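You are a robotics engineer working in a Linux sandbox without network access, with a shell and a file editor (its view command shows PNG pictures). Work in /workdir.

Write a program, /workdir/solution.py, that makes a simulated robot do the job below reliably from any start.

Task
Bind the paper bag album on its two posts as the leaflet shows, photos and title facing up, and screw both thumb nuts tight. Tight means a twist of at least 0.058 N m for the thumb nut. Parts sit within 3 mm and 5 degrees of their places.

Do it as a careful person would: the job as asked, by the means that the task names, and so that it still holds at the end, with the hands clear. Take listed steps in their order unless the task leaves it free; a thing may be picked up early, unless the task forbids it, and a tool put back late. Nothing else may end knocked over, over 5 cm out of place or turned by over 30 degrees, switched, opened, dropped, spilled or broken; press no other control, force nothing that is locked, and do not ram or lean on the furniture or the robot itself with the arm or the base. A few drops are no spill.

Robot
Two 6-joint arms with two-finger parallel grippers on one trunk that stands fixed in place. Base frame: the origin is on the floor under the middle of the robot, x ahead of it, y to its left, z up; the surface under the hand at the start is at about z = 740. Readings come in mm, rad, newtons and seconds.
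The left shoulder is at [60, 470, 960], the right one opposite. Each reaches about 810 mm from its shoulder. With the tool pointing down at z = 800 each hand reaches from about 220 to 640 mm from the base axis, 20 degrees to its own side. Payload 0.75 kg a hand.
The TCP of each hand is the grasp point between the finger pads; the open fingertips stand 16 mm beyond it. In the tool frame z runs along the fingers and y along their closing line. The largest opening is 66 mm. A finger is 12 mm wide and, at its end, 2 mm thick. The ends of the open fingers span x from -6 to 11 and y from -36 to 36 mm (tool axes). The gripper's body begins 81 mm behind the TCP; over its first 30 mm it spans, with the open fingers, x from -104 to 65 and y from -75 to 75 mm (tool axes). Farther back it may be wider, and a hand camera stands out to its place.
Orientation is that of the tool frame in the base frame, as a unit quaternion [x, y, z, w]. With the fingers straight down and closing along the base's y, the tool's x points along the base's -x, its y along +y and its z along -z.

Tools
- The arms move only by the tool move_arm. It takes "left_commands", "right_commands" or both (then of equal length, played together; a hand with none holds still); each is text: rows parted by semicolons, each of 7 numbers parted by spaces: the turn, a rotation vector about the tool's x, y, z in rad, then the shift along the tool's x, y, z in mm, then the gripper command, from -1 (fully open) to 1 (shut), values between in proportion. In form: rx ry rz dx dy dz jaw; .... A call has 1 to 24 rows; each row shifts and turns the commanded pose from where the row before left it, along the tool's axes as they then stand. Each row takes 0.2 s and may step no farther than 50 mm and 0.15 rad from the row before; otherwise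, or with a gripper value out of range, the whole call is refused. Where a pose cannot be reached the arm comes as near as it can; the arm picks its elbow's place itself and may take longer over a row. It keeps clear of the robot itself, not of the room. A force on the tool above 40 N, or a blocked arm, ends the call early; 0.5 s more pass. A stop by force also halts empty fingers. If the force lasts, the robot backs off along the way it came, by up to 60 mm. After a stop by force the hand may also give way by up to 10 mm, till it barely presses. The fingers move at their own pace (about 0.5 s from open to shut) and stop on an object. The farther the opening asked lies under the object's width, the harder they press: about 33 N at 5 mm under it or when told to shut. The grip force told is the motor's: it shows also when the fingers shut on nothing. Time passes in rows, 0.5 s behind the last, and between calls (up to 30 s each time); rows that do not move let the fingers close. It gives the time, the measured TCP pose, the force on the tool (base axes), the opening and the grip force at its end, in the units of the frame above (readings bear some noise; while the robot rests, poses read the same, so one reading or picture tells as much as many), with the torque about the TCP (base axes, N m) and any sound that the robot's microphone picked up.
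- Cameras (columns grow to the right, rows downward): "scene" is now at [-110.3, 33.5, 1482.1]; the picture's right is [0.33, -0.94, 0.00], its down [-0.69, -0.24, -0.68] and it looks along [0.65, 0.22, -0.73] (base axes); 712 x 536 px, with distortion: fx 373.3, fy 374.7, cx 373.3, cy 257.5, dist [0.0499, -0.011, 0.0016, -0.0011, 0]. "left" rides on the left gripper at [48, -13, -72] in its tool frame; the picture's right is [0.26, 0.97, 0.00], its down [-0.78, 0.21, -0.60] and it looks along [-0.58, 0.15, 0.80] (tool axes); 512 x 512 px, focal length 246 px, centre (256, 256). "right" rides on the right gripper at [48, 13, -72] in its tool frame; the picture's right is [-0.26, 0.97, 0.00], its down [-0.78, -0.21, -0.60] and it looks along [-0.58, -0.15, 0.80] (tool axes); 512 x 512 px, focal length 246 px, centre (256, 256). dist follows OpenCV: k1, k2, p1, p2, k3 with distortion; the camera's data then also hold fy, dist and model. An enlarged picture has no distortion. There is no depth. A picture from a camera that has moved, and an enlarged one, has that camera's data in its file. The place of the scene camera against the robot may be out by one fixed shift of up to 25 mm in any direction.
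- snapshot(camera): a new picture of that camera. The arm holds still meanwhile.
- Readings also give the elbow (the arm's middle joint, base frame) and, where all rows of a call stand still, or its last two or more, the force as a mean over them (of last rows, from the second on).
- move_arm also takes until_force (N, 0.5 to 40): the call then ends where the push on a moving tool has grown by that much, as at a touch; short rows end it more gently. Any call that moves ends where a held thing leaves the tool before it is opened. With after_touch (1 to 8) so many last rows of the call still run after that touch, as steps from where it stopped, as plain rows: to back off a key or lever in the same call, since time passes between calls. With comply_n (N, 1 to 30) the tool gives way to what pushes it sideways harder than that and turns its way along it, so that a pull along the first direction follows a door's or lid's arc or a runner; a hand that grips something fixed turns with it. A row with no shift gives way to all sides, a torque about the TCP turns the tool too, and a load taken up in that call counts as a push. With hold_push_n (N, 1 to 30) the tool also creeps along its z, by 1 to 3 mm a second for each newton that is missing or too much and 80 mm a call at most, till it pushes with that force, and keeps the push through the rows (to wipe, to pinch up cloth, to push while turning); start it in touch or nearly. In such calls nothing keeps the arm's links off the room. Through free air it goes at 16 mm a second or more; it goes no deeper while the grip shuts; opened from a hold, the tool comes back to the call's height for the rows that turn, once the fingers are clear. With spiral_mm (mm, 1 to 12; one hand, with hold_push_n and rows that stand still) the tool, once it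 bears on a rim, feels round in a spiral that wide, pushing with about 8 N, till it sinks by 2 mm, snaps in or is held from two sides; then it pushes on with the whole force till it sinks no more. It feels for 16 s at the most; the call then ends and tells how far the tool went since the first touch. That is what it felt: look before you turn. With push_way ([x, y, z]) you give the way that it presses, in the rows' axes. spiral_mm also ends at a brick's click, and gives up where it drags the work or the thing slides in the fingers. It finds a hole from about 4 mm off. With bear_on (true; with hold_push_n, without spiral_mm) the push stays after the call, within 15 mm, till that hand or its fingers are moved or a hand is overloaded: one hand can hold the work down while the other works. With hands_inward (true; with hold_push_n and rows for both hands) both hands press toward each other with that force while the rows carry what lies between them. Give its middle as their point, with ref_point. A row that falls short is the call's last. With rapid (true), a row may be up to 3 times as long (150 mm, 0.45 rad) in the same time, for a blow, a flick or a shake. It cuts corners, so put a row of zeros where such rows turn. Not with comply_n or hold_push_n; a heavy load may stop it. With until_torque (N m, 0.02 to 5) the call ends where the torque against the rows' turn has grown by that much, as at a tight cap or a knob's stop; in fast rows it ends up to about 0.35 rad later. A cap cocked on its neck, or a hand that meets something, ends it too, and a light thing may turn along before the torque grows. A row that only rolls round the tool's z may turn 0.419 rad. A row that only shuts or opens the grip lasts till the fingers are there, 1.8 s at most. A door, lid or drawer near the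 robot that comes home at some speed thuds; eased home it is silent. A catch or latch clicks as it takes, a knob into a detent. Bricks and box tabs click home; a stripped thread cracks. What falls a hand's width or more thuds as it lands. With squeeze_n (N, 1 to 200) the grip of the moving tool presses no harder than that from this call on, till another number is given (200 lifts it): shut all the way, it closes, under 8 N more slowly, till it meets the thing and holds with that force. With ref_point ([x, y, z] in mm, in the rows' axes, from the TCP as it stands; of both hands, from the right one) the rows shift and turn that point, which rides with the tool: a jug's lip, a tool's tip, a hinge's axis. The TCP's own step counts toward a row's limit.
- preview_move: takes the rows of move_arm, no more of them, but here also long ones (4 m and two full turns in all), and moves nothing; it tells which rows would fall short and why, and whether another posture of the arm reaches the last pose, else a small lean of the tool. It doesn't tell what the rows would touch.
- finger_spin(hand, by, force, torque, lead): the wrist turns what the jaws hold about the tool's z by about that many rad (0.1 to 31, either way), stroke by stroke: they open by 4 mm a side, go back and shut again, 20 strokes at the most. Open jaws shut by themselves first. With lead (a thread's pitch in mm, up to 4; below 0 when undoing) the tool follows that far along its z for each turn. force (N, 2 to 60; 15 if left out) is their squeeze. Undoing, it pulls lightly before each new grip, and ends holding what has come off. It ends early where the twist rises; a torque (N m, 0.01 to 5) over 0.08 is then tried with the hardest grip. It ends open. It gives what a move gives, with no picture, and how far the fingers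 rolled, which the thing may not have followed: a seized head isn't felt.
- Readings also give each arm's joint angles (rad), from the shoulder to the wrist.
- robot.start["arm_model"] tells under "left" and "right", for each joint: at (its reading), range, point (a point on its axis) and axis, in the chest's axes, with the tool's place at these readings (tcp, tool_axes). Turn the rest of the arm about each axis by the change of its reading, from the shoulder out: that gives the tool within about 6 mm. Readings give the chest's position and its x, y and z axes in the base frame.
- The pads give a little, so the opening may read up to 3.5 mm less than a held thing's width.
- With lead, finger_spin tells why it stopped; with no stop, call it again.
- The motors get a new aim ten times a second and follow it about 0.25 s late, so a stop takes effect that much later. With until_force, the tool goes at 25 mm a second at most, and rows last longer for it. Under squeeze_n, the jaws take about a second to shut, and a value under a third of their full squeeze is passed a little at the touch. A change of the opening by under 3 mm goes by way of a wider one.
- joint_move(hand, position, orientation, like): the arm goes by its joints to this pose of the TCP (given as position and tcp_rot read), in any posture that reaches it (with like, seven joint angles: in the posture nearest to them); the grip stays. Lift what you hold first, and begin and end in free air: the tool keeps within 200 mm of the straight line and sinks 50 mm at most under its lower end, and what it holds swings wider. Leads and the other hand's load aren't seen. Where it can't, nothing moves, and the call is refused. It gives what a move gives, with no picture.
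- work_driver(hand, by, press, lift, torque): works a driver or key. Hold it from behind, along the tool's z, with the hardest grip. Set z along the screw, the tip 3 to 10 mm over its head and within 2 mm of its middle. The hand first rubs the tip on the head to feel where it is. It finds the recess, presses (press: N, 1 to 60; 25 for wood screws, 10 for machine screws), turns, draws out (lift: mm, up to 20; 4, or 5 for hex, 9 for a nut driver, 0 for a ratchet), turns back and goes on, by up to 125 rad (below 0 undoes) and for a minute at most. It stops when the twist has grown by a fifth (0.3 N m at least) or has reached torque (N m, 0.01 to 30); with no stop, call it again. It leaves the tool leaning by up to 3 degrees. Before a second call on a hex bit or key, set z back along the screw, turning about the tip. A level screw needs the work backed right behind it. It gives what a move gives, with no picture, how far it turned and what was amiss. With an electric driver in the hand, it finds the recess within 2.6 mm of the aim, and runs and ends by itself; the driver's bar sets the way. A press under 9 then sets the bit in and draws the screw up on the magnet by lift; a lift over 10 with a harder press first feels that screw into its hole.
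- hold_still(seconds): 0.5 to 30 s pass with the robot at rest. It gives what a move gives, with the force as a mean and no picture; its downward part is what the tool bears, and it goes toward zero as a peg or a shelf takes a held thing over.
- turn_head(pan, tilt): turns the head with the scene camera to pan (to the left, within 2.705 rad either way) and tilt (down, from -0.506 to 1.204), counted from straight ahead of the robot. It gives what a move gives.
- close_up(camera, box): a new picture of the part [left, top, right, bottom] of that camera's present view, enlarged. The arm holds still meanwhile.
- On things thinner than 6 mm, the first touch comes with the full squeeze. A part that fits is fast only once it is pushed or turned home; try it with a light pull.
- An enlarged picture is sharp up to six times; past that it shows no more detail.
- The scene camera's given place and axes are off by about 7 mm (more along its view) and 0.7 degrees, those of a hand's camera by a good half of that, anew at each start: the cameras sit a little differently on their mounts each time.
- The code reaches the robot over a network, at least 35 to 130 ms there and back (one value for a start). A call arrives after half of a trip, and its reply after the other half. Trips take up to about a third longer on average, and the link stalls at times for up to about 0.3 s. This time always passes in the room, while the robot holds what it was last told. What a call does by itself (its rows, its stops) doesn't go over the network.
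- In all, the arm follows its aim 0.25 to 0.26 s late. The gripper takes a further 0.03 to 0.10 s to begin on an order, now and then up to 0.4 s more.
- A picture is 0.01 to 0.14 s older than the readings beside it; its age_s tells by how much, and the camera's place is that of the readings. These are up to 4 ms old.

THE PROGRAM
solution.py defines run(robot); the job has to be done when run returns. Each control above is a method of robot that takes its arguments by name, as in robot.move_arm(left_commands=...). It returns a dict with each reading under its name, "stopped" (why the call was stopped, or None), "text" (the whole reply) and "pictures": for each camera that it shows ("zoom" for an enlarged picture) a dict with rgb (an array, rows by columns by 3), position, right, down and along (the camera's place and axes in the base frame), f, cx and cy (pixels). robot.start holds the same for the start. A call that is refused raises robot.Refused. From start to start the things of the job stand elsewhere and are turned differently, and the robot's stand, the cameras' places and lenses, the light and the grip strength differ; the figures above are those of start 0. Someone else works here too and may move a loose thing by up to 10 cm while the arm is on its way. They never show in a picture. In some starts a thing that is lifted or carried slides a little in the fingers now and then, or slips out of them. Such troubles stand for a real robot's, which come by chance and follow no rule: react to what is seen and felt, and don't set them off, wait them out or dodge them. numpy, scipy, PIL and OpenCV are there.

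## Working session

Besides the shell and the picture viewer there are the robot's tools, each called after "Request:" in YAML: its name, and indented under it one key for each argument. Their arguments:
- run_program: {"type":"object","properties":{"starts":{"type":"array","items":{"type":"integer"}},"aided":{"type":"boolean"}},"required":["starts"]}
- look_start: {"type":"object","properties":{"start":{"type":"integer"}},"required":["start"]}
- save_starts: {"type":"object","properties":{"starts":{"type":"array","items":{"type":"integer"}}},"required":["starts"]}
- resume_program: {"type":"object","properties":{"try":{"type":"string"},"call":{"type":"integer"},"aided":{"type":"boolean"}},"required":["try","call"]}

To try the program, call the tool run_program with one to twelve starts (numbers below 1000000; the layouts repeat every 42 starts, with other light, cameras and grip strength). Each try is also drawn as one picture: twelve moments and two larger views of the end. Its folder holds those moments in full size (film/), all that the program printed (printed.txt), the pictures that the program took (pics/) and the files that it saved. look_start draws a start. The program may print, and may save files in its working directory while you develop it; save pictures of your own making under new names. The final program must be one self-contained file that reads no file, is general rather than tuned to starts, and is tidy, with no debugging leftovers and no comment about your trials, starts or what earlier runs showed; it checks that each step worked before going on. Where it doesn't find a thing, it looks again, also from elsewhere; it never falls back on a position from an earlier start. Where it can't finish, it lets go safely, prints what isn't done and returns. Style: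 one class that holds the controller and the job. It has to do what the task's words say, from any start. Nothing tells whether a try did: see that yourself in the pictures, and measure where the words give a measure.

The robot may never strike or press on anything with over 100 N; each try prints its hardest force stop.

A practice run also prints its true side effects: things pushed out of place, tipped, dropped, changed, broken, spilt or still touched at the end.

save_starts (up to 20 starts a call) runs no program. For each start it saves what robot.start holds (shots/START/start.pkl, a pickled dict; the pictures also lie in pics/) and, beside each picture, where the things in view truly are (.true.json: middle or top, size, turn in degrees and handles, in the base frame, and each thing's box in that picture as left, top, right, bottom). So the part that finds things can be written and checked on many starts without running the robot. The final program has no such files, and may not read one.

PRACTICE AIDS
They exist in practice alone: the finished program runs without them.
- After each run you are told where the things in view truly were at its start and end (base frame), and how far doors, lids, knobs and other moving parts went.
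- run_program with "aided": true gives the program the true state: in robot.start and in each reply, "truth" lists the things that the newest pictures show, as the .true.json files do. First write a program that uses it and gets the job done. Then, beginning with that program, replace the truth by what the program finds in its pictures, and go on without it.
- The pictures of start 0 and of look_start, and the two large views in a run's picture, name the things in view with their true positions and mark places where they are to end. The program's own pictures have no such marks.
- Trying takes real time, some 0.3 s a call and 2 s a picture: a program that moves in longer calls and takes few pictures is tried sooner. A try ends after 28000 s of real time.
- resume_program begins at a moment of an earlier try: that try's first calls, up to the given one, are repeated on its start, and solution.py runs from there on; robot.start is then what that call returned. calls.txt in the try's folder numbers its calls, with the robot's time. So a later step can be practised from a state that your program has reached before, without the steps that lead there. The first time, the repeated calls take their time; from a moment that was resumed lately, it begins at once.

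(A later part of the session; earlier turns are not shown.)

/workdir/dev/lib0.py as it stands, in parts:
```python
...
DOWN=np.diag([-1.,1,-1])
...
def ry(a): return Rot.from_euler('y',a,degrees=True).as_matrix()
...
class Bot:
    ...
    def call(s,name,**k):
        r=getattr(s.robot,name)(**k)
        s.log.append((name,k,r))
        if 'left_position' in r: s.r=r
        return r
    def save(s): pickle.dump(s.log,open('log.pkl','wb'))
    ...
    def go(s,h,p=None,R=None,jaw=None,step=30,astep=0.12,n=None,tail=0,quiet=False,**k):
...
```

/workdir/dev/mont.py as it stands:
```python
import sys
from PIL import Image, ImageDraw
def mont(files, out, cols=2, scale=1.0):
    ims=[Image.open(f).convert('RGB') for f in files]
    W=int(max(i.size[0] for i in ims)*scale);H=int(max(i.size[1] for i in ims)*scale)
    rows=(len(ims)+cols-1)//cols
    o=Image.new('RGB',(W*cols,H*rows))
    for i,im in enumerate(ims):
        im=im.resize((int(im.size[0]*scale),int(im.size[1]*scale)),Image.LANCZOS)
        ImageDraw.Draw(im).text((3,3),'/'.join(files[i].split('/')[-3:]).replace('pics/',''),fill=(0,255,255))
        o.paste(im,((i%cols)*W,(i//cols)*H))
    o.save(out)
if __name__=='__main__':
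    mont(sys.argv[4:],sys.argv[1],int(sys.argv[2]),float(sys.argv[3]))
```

```bash
cd /workdir; head -54 runs/005_start0/printed.txt; ls runs/005_start0/pics; python3 dev/mont.py /tmp/m.png 3 1 runs/005_start0/pics/0{65,67,69,71,75,77,79,81}_left.png
```

```text
1 left t 2.2 cmd [400. 330. 950.] err [-0.6 -3.6 -7.1] [-0.11  1.03 -0.11] F [7.6, -2.4, -0.2] w 66.0 0.0 
2 left t 2.9 cmd [400. 330. 950.] err [-0.8 -2.6 -7.4] [-0.11  1.03  0.  ] F [7.1, -3.5, 0.7] w 66.0 0.1 
3 left t 3.7 cmd [400. 330. 950.] err [-0.9 -2.5 -7.5] [-0.11  1.03  0.  ] F [5.8, -3.9, 0.2] w 66.0 0.0 
4 left t 4.4 cmd [400. 330. 950.] err [-1.  -2.4 -7.5] [-0.11  1.03  0.  ] F [6.3, -3.1, 0.3] w 66.0 0.0 
5 left t 5.2 cmd [400.7 330.  950. ] err [-1.6 -2.1 -7.4] [-0.23  1.03  0.  ] F [2.9, -0.9, -2.0] w 66.0 0.0 
6 left t 5.9 cmd [401.4 330.  950. ] err [-1.8 -1.1 -7.1] [-0.23  1.03  0.  ] F [1.6, -1.0, -2.9] w 66.0 0.1 
7 left t 6.7 cmd [402.1 330.  950. ] err [-2.4 -1.1 -6.9] [-0.23  1.03  0.11] F [0.4, -1.0, -1.6] w 66.0 0.0 
8 left t 7.4 cmd [402.8 330.  950. ] err [-2.8 -0.9 -6.7] [-0.23  0.92  0.  ] F [-0.3, 0.2, -3.2] w 66.0 0.0 
9 left t 8.2 cmd [403.5 330.  950. ] err [-2.9  0.  -6.5] [-0.23  0.92  0.  ] F [-3.1, 0.4, -3.5] w 66.0 0.0 
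10 left t 8.9 cmd [404.2 330.  950. ] err [-2.  -0.8 -4.6] [-0.34  0.69  0.  ] F [-3.0, 0.3, -3.0] w 66.0 0.1 
11 left t 9.6 cmd [404.9 330.  950. ] err [-2.4 -0.8 -4.2] [-0.34  0.57  0.11] F [-3.5, 1.7, -3.8] w 66.0 0.1 
12 left t 10.4 cmd [405.6 330.  950. ] err [-2.9 -0.5 -3.7] [-0.46  0.57  0.  ] F [-3.9, 1.8, -2.6] w 66.0 0.0 
13 left t 11.1 cmd [404.9 330.  950. ] err [-2.  -0.5 -3.5] [-0.46  0.57  0.11] F [-2.0, 0.6, -2.4] w 66.0 0.0 
14 left t 11.9 cmd [404.2 330.  950. ] err [-1.2 -0.6 -3.3] [-0.46  0.46  0.11] F [-2.3, 1.4, -1.9] w 66.0 0.1 
15 left t 12.6 cmd [403.5 330.  950. ] err [-0.4 -0.5 -3.2] [-0.46  0.46  0.11] F [4.0, -1.1, -0.2] w 66.0 0.1 
16 left t 13.4 cmd [402.8 330.  950. ] err [ 0.2 -0.5 -3.3] [-0.46  0.46  0.11] F [4.1, -1.7, 0.2] w 66.0 0.0 
17 left t 14.1 cmd [402.1 330.  950. ] err [ 0.8 -0.5 -3.3] [-0.46  0.46  0.11] F [5.8, -2.2, 0.8] w 66.0 0.1 
18 left t 14.9 cmd [401.4 330.  950. ] err [ 1.4 -0.4 -3.4] [-0.46  0.46  0.11] F [5.2, -2.1, -0.2] w 66.0 0.0 
19 left t 15.6 cmd [400.7 330.  950. ] err [ 1.6 -0.3 -3.8] [-0.46  0.57  0.11] F [6.8, -1.9, -0.3] w 66.0 0.1 
20 left t 16.4 cmd [400. 330. 950.] err [ 1.4  0.1 -4.6] [-0.34  0.69  0.11] F [7.2, -2.7, -0.2] w 66.0 0.0 
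21 left t 17.1 cmd [400.  330.7 950. ] err [ 1.1 -0.5 -5.1] [-0.34  0.8   0.  ] F [6.4, -3.2, 0.6] w 66.0 0.0 
22 left t 17.9 cmd [400.  331.4 950. ] err [ 0.9 -1.2 -5.1] [-0.34  0.8   0.  ] F [7.3, -2.8, -0.5] w 66.0 0.0 
23 left t 18.6 cmd [400.  332.1 950. ] err [ 0.9 -1.9 -5.1] [-0.34  0.8   0.11] F [5.2, -2.4, -0.1] w 66.0 0.0 
24 left t 19.4 cmd [400.  332.8 950. ] err [ 0.9 -2.1 -5.2] [-0.34  0.8   0.  ] F [7.6, -3.7, 0.1] w 66.0 0.0 
25 left t 20.1 cmd [400.  333.5 950. ] err [ 0.8 -2.3 -5.4] [-0.34  0.8   0.  ] F [6.1, -4.2, -0.5] w 66.0 0.1 
26 left t 20.8 cmd [400.  334.2 950. ] err [ 1.1 -2.  -5.6] [-0.34  0.92  0.  ] F [4.4, -1.9, 0.0] w 66.0 0.0 
27 left t 21.6 cmd [400.  334.9 950. ] err [ 0.7 -2.2 -5.9] [-0.34  0.92  0.  ] F [6.3, -3.3, 0.5] w 66.0 0.1 
28 left t 22.3 cmd [400.  335.6 950. ] err [ 0.6 -2.9 -6. ] [-0.34  0.92  0.  ] F [7.0, -2.6, -0.1] w 66.0 0.1 
29 left t 23.1 cmd [400.  334.9 950. ] err [ 0.5 -2.1 -6. ] [-0.34  0.92  0.  ] F [6.0, -2.9, 0.1] w 66.0 0.1 
30 left t 23.8 cmd [400.  334.2 950. ] err [ 0.4 -1.3 -6. ] [-0.34  0.92  0.  ] F [6.5, -1.9, -1.0] w 66.0 0.0 
31 left t 24.6 cmd [400.  333.5 950. ] err [ 0.3 -0.5 -5.9] [-0.34  0.92  0.  ] F [4.9, -1.7, -0.5] w 66.0 0.0 
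32 left t 25.3 cmd [400.  332.8 950. ] err [ 0.1  0.  -5.9] [-0.34  0.92  0.  ] F [6.4, -2.3, 0.2] w 66.0 0.1 
33 left t 26.1 cmd [400.  332.1 950. ] err [-0.5  0.1 -5.6] [-0.34  0.92  0.  ] F [4.9, -0.9, -0.9] w 66.0 0.1 
34 left t 26.8 cmd [400.  331.4 950. ] err [-0.6  0.6 -5.5] [-0.34  0.92  0.  ] F [3.9, -1.6, -1.4] w 66.0 0.1 
35 left t 27.6 cmd [400.  330.7 950. ] err [-0.6  1.1 -5.4] [-0.34  0.92  0.  ] F [2.4, 0.0, -1.1] w 66.0 0.0 
36 left t 28.3 cmd [400. 330. 950.] err [-0.6  1.3 -5.5] [-0.34  0.92  0.  ] F [2.1, -0.6, -0.8] w 66.0 0.1 
37 left t 29.1 cmd [400.  330.  950.7] err [-0.7  1.  -6.1] [-0.34  0.92  0.  ] F [2.7, 0.3, -1.1] w 66.0 0.0 
38 left t 29.8 cmd [400.  330.  951.4] err [-1.   0.4 -6.6] [-0.34  0.92  0.  ] F [3.3, -0.9, -1.8] w 66.0 0.1 
39 left t 30.6 cmd [400.  330.  952.1] err [-1.6  0.6 -7.2] [-0.23  1.03  0.  ] F [2.0, -0.4, -3.0] w 66.0 0.0 
40 left t 31.3 cmd [400.  330.  952.8] err [-1.5  0.6 -7.7] [-0.23  1.03  0.  ] F [1.5, 0.6, -3.1] w 66.0 0.1 
41 left t 32.0 cmd [400.  330.  953.5] err [-2.3  0.9 -8.2] [-0.11  1.15  0.  ] F [-0.8, 0.3, -5.0] w 66.0 0.0 
42 left t 32.8 cmd [400.  330.  954.2] err [-2.4  0.8 -8.6] [-0.11  1.15  0.  ] F [-1.0, 0.2, -5.2] w 66.0 0.0 
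43 left t 33.5 cmd [400.  330.  954.9] err [-2.6  0.7 -8.6] [-0.11  1.26  0.  ] F [-1.7, 0.2, -4.7] w 66.0 0.0 
44 left t 34.3 cmd [400.  330.  955.6] err [-2.5  0.6 -9. ] [-0.11  1.26  0.  ] F [-1.4, 0.0, -4.7] w 66.0 0.1 
45 left t 35.0 cmd [400.  330.  954.9] err [-2.2  0.8 -7.9] [-0.11  1.26  0.  ] F [-0.4, 0.5, -2.8] w 66.0 0.0 
46 left t 35.8 cmd [400.  330.  954.2] err [-2.1  0.7 -7. ] [-0.11  1.26  0.  ] F [0.6, -0.8, -2.7] w 66.0 0.1 
47 left t 36.5 cmd [400.  330.  953.5] err [-1.9  0.6 -6.1] [-0.23  1.15  0.  ] F [2.2, 0.2, -1.4] w 66.0 0.1 
48 left t 37.3 cmd [400.  330.  952.8] err [-1.7  0.2 -5.4] [-0.23  1.15  0.  ] F [0.6, -0.5, -1.9] w 66.0 0.1 
49 left t 38.0 cmd [400.  330.  952.1] err [-1.2  0.  -4.6] [-0.34  1.03  0.  ] F [3.2, -0.5, -0.8] w 66.0 0.1 
50 left t 38.8 cmd [400.  330.  951.4] err [-1.   0.1 -3.8] [-0.34  0.92  0.  ] F [4.0, -1.1, 0.0] w 66.0 0.1 
51 left t 39.5 cmd [400.  330.  950.7] err [-0.7  0.  -3.1] [-0.23  0.8   0.  ] F [4.6, -2.0, 0.0] w 66.0 0.1 
52 left t 40.2 cmd [400. 330. 950.] err [-0.3 -0.1 -2.4] [-0.34  0.57  0.  ] F [3.2, -1.6, 0.0] w 66.0 0.0 
53 left t 41.0 cmd [400. 330. 950.] err [-0.3 -0.2 -2.3] [-0.35  0.57 -0.04] F [1.6, 0.5, -0.4] w 66.0 0.1 
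54 left t 41.7 cmd [400. 330. 950.] err [-0.3 -0.3 -2.3] [-0.46  0.57 -0.31] F [2.2, -0.5, -0.5] w 66.0 0.1 
000_left.json
000_left.png
000_right.json
000_right.png
000_scene.json
000_scene.png
074_left.json
074_left.png
076_left.json
076_left.png
078_left.json
078_left.png
081_left.json
081_left.png
083_left.json
083_left.png
085_left.json
085_left.png
087_left.json
087_left.png
090_left.json
090_left.png
092_left.json
092_left.png
Traceback (most recent call last):
  File "/workdir/dev/mont.py", line 14, in <module>
    mont(sys.argv[4:],sys.argv[1],int(sys.argv[2]),float(sys.argv[3]))
    ~~~~^^^^^^^^^^^^^^^^^^^^^^^^^^^^^^^^^^^^^^^^^^^^^^^^^^^^^^^^^^^^^^
  File "/workdir/dev/mont.py", line 4, in mont
    ims=[Image.open(f).convert('RGB') for f in files]
         ~~~~~~~~~~^^^
    fp = builtins.open(filename, "rb")
FileNotFoundError: [Errno 2] No such file or directory: 'runs/005_start0/pics/065_left.png'
```

View /tmp/m.png

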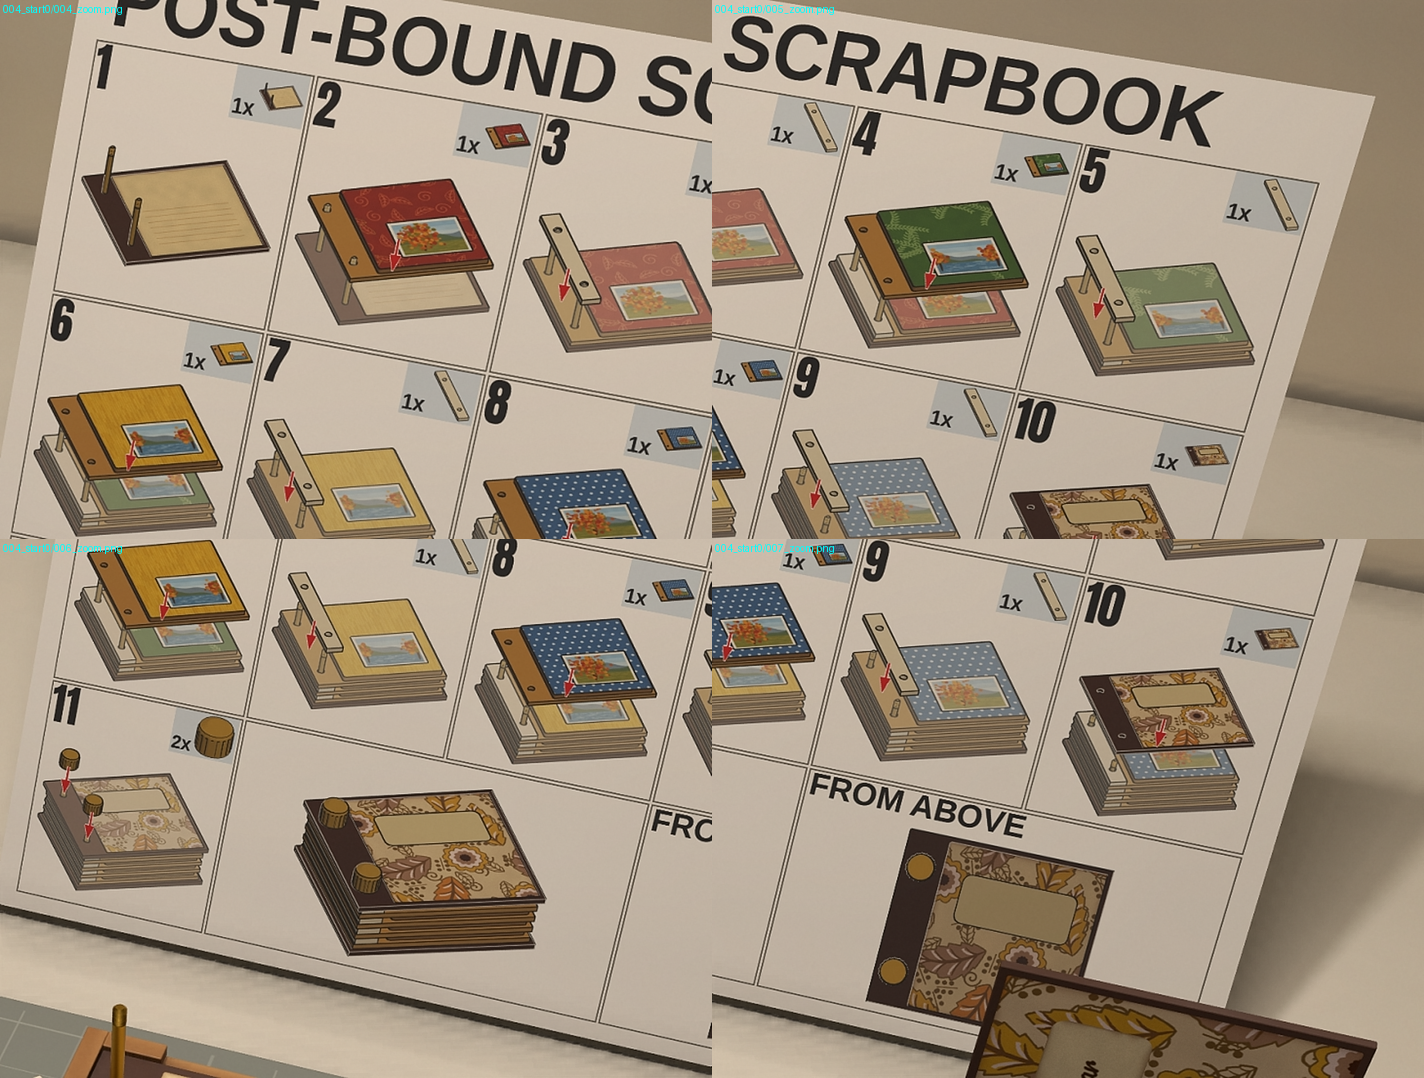

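```bash
cd /workdir; python3 dev/mont.py /tmp/m.png 3 1 runs/005_start0/pics/0[789]*_left.png; tail -20 runs/005_start0/calls.txt
```

```text
62 47.7 s move_arm
63 48.5 s move_arm
64 49.2 s move_arm
65 49.3 s snapshot
66 50.2 s move_arm
67 50.3 s snapshot
68 51.2 s move_arm
69 51.3 s snapshot
70 52.2 s move_arm
71 52.3 s snapshot
72 53.4 s move_arm
73 53.5 s snapshot
74 55.0 s move_arm
75 55.1 s snapshot
76 55.9 s move_arm
77 55.9 s snapshot
78 57.3 s move_arm
79 57.3 s snapshot
80 60.7 s move_arm
81 60.7 s snapshot
```

View /tmp/m.png

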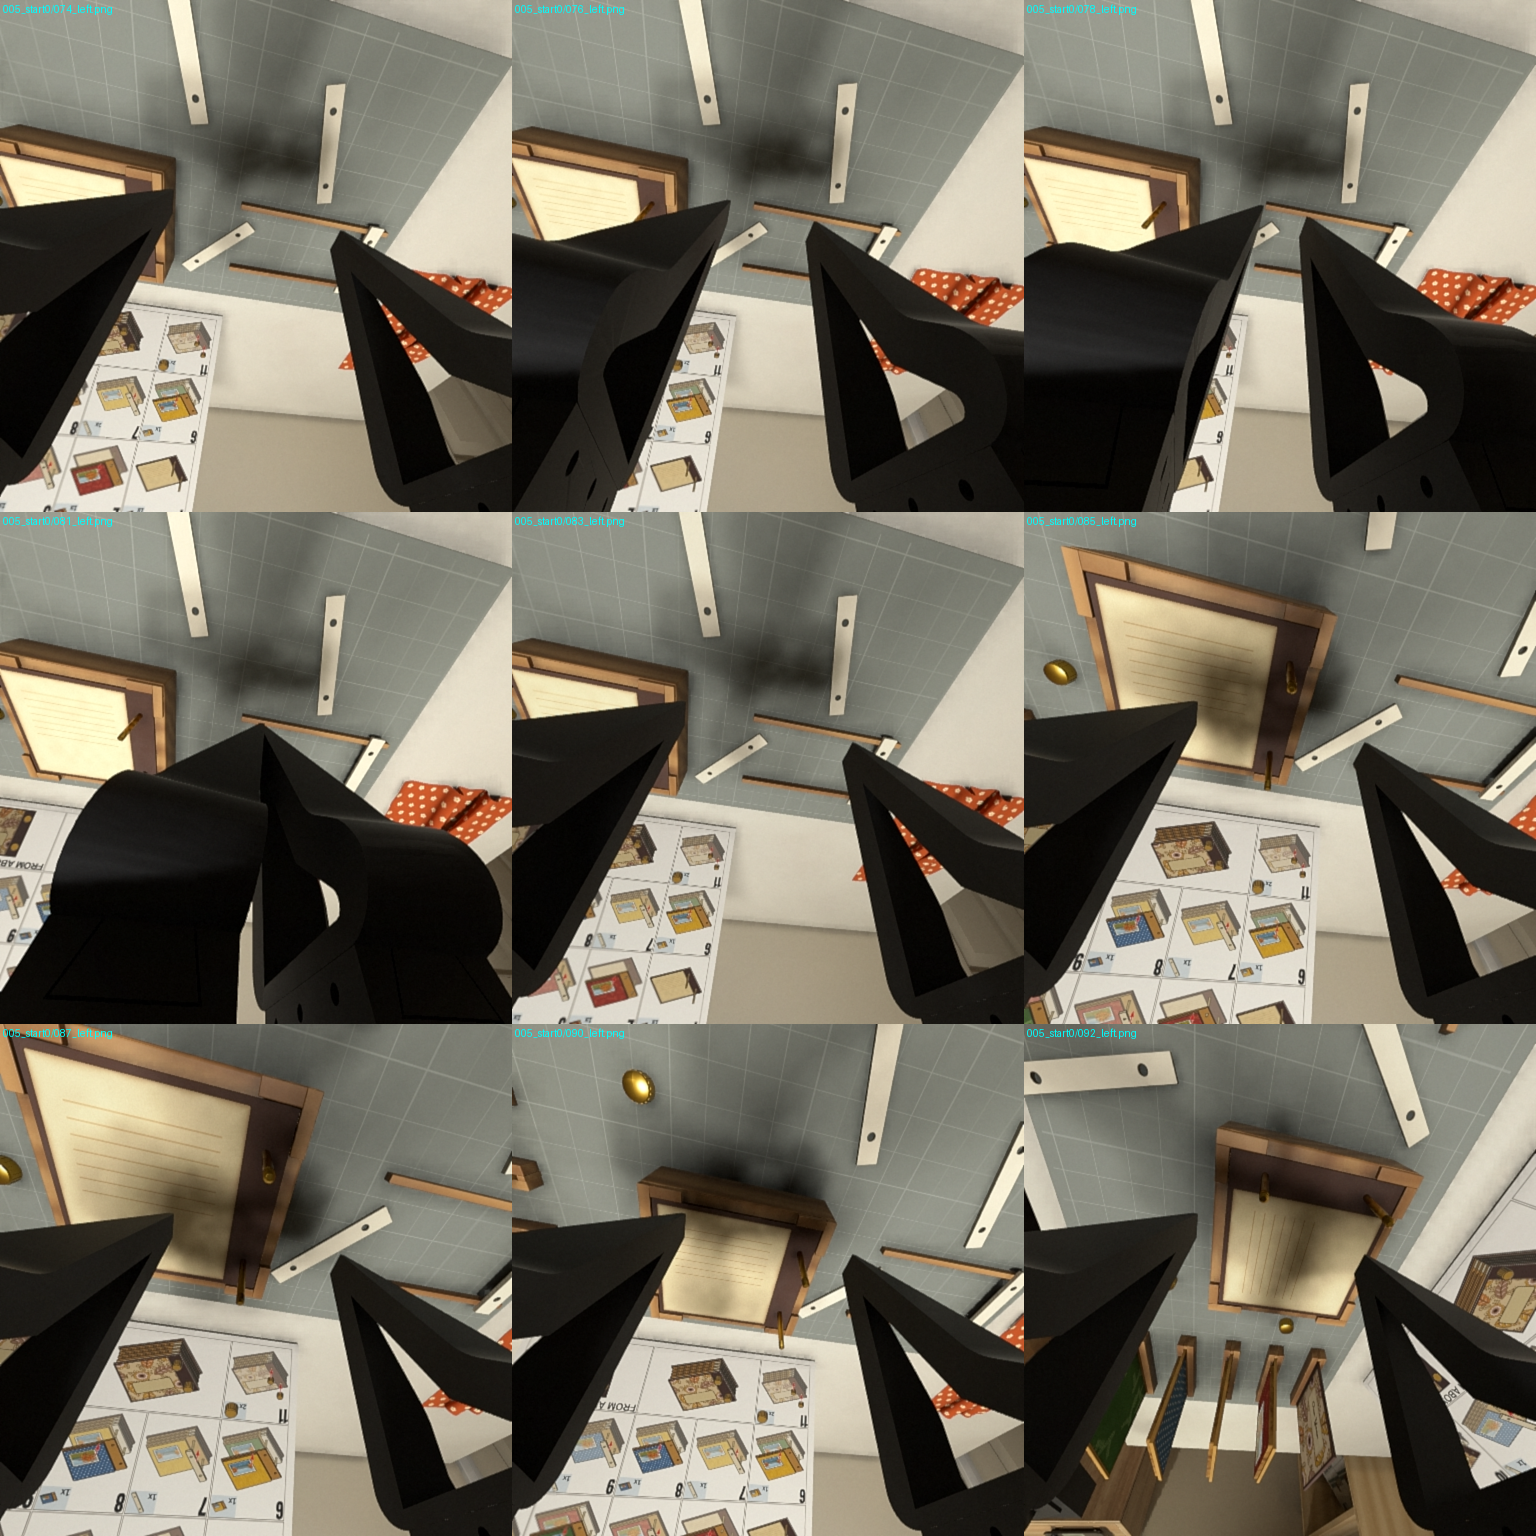

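```bash
cd /workdir; cat > dev/cam0.py <<'E'
import numpy as np, json, cv2
from PIL import Image
np.set_printoptions(precision=2, suppress=True, linewidth=200)
def load(f):
    d=json.load(open(f[:-4]+'.json')); d['rgb']=np.array(Image.open(f).convert('RGB')); return d
def KRt(d):
    R=np.array([d['right'],d['down'],d['along']],float); U,_,V=np.linalg.svd(R); R=U@V
    return np.array([[d['f'],0,d['cx']],[0,d.get('fy',d['f']),d['cy']],[0,0,1]]),R,np.array(d['position'],float)
def proj(d,P):
    K,R,t=KRt(d); q=(np.asarray(P,float)-t)@R.T
    return (q/q[...,2:])@K.T[:,:2]
def rect(d,z,x0,x1,y0,y1,s=2):
    X,Y=np.meshgrid(np.arange(x1,x0,-1/s),np.arange(y1,y0,-1/s),indexing='ij')
    uv=proj(d,np.stack([X,Y,0*X+z],-1)).astype(np.float32)
    return cv2.remap(d['rgb'],uv[...,0],uv[...,1],cv2.INTER_CUBIC)
E
cat > solution.py <<'E'
import sys; sys.path.insert(0,'/workdir/dev')
from lib0 import *
def run(robot):
    b=Bot(robot)
    B=np.array([t for t in robot.start['truth'] if 'board' in t['name']][0]['centre']); B[2]=0
    b.go('left',[300,600,1100],DOWN)
    b.go('right',[300,-500,1100],DOWN)
    b.call('close_up',camera='scene',box=[235,200,420,345])
    b.call('close_up',camera='scene',box=[380,220,560,390])
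    b.call('close_up',camera='scene',box=[235,170,560,400])
    # camera straight down over the board
    for p in ([0,220,1000],[0,0,1000],[0,-200,1050]):
        b.go('left',B+p+[-10,0,0],ry(36)@DOWN); b.call('snapshot',camera='left')
        b.call('close_up',camera='left',box=[128,0,384,256])
    b.go('left',B+[0,53,900],ry(20)@DOWN); b.call('snapshot',camera='left')
    b.call('close_up',camera='left',box=[170,80,340,250])
    b.save()
E
```

```text
(no output)
```

Request:
run_program:
  starts: [0]
  aided: true

```text
start 0: the program ran to its end; ended at 15 s after 17 calls; force stops 0; side effects: none; picture: runs/006_start0/film.png
truly, at the start (base frame, mm): paper bag page middle [521.0, -55.0, 819.0], turned -180.0 degrees; spacer strip middle [541.0, 306.0, 760.0], turned -132.0 degrees; paper bag page middle [347.0, -55.0, 819.0], turned -180.0 degrees; spacer strip middle [349.0, 260.0, 760.0], turned -75.0 degrees; paper bag page middle [463.0, -55.0, 819.0], turned -180.0 degrees; spacer strip middle [400.0, 401.0, 760.0], turned -74.0 degrees; paper bag page middle [405.0, -55.0, 819.0], turned -180.0 degrees; spacer strip middle [520.0, 486.0, 770.0], turned -90.0 degrees; floral front cover middle [582.0, -55.0, 822.0], turned -22.0 degrees; thumb nut middle [527.0, 52.0, 765.0], turned -136.0 degrees; thumb nut middle [388.0, 97.0, 765.0], turned 17.0 degrees; post-bound back cover middle [505.0, 180.0, 826.0], turned -90.0 degrees; binding project board middle [465.0, 180.0, 774.0], turned -90.0 degrees
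truly, at the end (base frame, mm): paper bag page middle [521.0, -55.0, 819.0], turned -180.0 degrees; spacer strip middle [541.0, 306.0, 760.0], turned -132.0 degrees; paper bag page middle [347.0, -55.0, 819.0], turned -180.0 degrees; spacer strip middle [349.0, 260.0, 760.0], turned -75.0 degrees; paper bag page middle [463.0, -55.0, 819.0], turned -180.0 degrees; spacer strip middle [400.0, 401.0, 760.0], turned -74.0 degrees; paper bag page middle [405.0, -55.0, 819.0], turned -180.0 degrees; spacer strip middle [520.0, 486.0, 770.0], turned -90.0 degrees; floral front cover middle [582.0, -55.0, 822.0], turned -22.0 degrees; thumb nut middle [527.0, 52.0, 765.0], turned -136.0 degrees; thumb nut middle [388.0, 97.0, 765.0], turned 17.0 degrees; cloth middle [674.0, 683.0, 746.0], its own corners [[536.0, 786.0, 743.0], [535.0, 578.0, 745.0], [825.0, 603.0, 741.0], [811.0, 742.0, 741.0]], 59% lying open; post-bound back cover middle [505.0, 180.0, 826.0], turned -90.0 degrees; binding project board middle [465.0, 180.0, 774.0], turned -90.0 degrees
1 left t 4.0 cmd [ 300.  600. 1100.] err [-1.3 -3.6 -2.4] [-1.03 -0.23 -0.23] F [-4.2, -1.8, -5.1] w 66.0 0.0 
2 right t 7.1 cmd [ 300. -500. 1100.] err [-2.8  0.4 -4.9] [ 0.92  0.46 -0.11] F [-2.1, 0.6, -2.6] w 66.0 0.0 
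6 left t 9.8 cmd [ 455.  400. 1000.] err [-1.   0.8  1.7] [-0.76 -0.47 -0.11] F [-10.7, 2.4, -2.3] w 66.0 0.0 
9 left t 11.5 cmd [ 455.  180. 1000.] err [ -1.9 111.6   0.5] [-0.51 -0.36 -0.08] F [-12.7, 3.5, -3.5] w 66.0 0.1 
12 left t 12.4 cmd [ 455.  -20. 1050.] err [ -2.8 303.  -49.4] [-0.73 -0.62  0.36] F [-4.9, 3.0, -0.5] w 66.0 0.1 
15 left t 15.1 cmd [465. 233. 900.] err [  0.9 295.6 -47.9] [-1.24 -0.77  0.22] F [2.3, 0.7, 2.5] w 66.0 0.0
```

```bash
cd /workdir; python3 -c "
import pickle
L=pickle.load(open('runs/006_start0/log.pkl','rb'))
for i in (6,9,12,15): print(L[i][1]); print('\n'.join(l for l in L[i][2]['text'].split('\n') if not l.startswith('right')))
"; ls runs/006_start0/pics
```

```text
{'left_commands': '0.00000 0.06283 0.00000 -15.50000 -20.00000 10.00000 -1.00000;0.00000 0.06283 0.00000 -16.09732 -20.00000 9.00701 -1.00000;0.00000 0.06283 0.00000 -16.63111 -20.00000 7.97848 -1.00000;0.00000 0.06283 0.00000 -17.09927 -20.00000 6.91846 -1.00000;0.00000 0.06283 0.00000 -17.49994 -20.00000 5.83114 -1.00000;0.00000 0.06283 0.00000 -17.83155 -20.00000 4.72080 -1.00000;0.00000 0.06283 0.00000 -18.09278 -20.00000 3.59183 -1.00000;0.00000 0.06283 0.00000 -18.28261 -20.00000 2.44869 -1.00000;0.00000 0.06283 0.00000 -18.40029 -20.00000 1.29588 -1.00000;0.00000 0.06283 0.00000 -18.44535 -20.00000 0.13796 -1.00000'}
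t: 9.8
left_position: [454.0, 400.8, 1001.7]
left_tcp_rot: [0.003, 0.952, -0.006, -0.305]
left_ft_force: [-10.7, 2.4, -2.3]
left_ft_torque: [0.04, -0.15, -0.03]
left_grip_width: 66.0
left_gripper_force: 0.0
left_joint angles: [0.131, 0.583, 0.0, 1.031, 0.103, 2.14, 0.15]
left_elbow: [273.0, 442.1, 1178.0]
left joints allow a turn about the tool's z of: [3.142, -2.793]
chest position: [0.1, 0.0, 960.0]
chest axes: [[1.0, 0.0, 0.0], [0.0, 1.0, 0.0], [0.0, 0.0, 1.0]]
head pan, tilt: [0.333, 0.819]
{'left_commands': '0.00000 0.00000 0.00000 0.00000 -27.50000 0.00000 -1.00000;0.00000 0.00000 0.00000 0.00000 -27.50000 0.00000 -1.00000;0.00000 0.00000 0.00000 0.00000 -27.50000 0.00000 -1.00000;0.00000 0.00000 0.00000 0.00000 -27.50000 0.00000 -1.00000;0.00000 0.00000 0.00000 0.00000 -27.50000 0.00000 -1.00000;0.00000 0.00000 0.00000 0.00000 -27.50000 0.00000 -1.00000;0.00000 0.00000 0.00000 0.00000 -27.50000 0.00000 -1.00000;0.00000 0.00000 0.00000 0.00000 -27.50000 0.00000 -1.00000'}
t: 11.5
left_position: [453.1, 291.6, 1000.5]
left_tcp_rot: [0.002, 0.952, -0.004, -0.306]
left_ft_force: [-12.7, 3.5, -3.5]
left_ft_torque: [0.0, -0.17, 0.0]
left_grip_width: 66.0
left_gripper_force: 0.1
left_joint angles: [0.333, 0.703, 0.0, 0.826, 0.246, 2.192, 0.412]
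left_elbow: [285.9, 391.0, 1150.0]
left hand out of reach, approached as far as the arm can: row 5 (row 5: joint 5 at its end (1 is at the shoulder); short by 28.0 mm and 0.0 rad)
left joints allow a turn about the tool's z of: [3.316, -2.618]
chest position: [0.1, 0.0, 960.0]
chest axes: [[1.0, 0.0, 0.0], [0.0, 1.0, 0.0], [0.0, 0.0, 1.0]]
head pan, tilt: [0.333, 0.819]
{'left_commands': '0.00000 0.00000 0.00000 4.19847 -28.57143 -5.77869 -1.00000;0.00000 0.00000 0.00000 4.19847 -28.57143 -5.77869 -1.00000;0.00000 0.00000 0.00000 4.19847 -28.57143 -5.77869 -1.00000;0.00000 0.00000 0.00000 4.19847 -28.57143 -5.77869 -1.00000;0.00000 0.00000 0.00000 4.19847 -28.57143 -5.77869 -1.00000;0.00000 0.00000 0.00000 4.19847 -28.57143 -5.77869 -1.00000;0.00000 0.00000 0.00000 4.19847 -28.57143 -5.77869 -1.00000'}
t: 12.4
left_position: [452.2, 283.0, 1000.6]
left_tcp_rot: [-0.001, 0.953, -0.007, -0.304]
left_ft_force: [-4.9, 3.0, -0.5]
left_ft_torque: [0.09, 0.12, -0.06]
left_grip_width: 66.0
left_gripper_force: 0.1
left_joint angles: [0.347, 0.709, 0.0, 0.815, 0.262, 2.187, 0.438]
left_elbow: [286.1, 388.0, 1148.9]
left hand out of reach, approached as far as the arm can: row 1 (row 1: joint 5 at its end (1 is at the shoulder); short by 20.0 mm and 0.0 rad)
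left joints allow a turn about the tool's z of: [3.491, -2.618]
chest position: [0.1, 0.0, 960.0]
chest axes: [[1.0, 0.0, 0.0], [0.0, 1.0, 0.0], [0.0, 0.0, 1.0]]
head pan, tilt: [0.333, 0.819]
{'left_commands': '0.00000 -0.02793 0.00000 -9.62580 25.30000 11.54747 -1.00000;0.00000 -0.02793 0.00000 -9.29962 25.30000 11.81174 -1.00000;0.00000 -0.02793 0.00000 -8.96619 25.30000 12.06679 -1.00000;0.00000 -0.02793 0.00000 -8.62577 25.30000 12.31244 -1.00000;0.00000 -0.02793 0.00000 -8.27862 25.30000 12.54848 -1.00000;0.00000 -0.02793 0.00000 -7.92502 25.30000 12.77474 -1.00000;0.00000 -0.02793 0.00000 -7.56524 25.30000 12.99104 -1.00000;0.00000 -0.02793 0.00000 -7.19956 25.30000 13.19721 -1.00000;0.00000 -0.02793 0.00000 -6.82826 25.30000 13.39309 -1.00000;0.00000 -0.02793 0.00000 -6.45164 25.30000 13.57852 -1.00000'}
t: 15.1
left_position: [465.9, 528.6, 852.1]
left_tcp_rot: [0.0, 0.986, -0.011, -0.167]
left_ft_force: [2.3, 0.7, 2.5]
left_ft_torque: [-0.03, 0.18, 0.01]
left_grip_width: 66.0
left_gripper_force: 0.0
left_joint angles: [-0.133, 0.565, 0.0, 1.494, -0.023, 1.417, -0.126]
left_elbow: [269.0, 497.9, 1181.1]
left joints allow a turn about the tool's z of: [2.793, -3.142]
chest position: [0.1, 0.0, 960.0]
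chest axes: [[1.0, 0.0, 0.0], [0.0, 1.0, 0.0], [0.0, 0.0, 1.0]]
head pan, tilt: [0.333, 0.819]
000_left.json
000_left.png
000_right.json
000_right.png
000_scene.json
000_scene.png
004_zoom.json
004_zoom.png
005_zoom.json
005_zoom.png
006_zoom.json
006_zoom.png
008_left.json
008_left.png
009_zoom.json
009_zoom.png
011_left.json
011_left.png
012_zoom.json
012_zoom.png
015_left.json
015_left.png
016_zoom.json
016_zoom.png
018_left.json
018_left.png
019_zoom.json
019_zoom.png
```

```bash
cd /workdir; cat > /tmp/a.py <<'E'
import sys; sys.path.insert(0,'dev')
from cam0 import *
a=rect(load('runs/006_start0/pics/004_zoom.png'),758,280,650,-185,545,2.4)
b=rect(load('runs/006_start0/pics/005_zoom.png'),758,280,650,-185,545,2.4)
o=np.where((a.sum(-1,keepdims=True)>0),a,b).copy()
Image.fromarray(o).save('/tmp/m.png')
E
python3 /tmp/a.py; python3 dev/mont.py /tmp/m2.png 3 1 runs/006_start0/pics/0{08,11,18}_left.png  runs/006_start0/pics/0{09,12,19}_zoom.png
```

```text
(no output)
```

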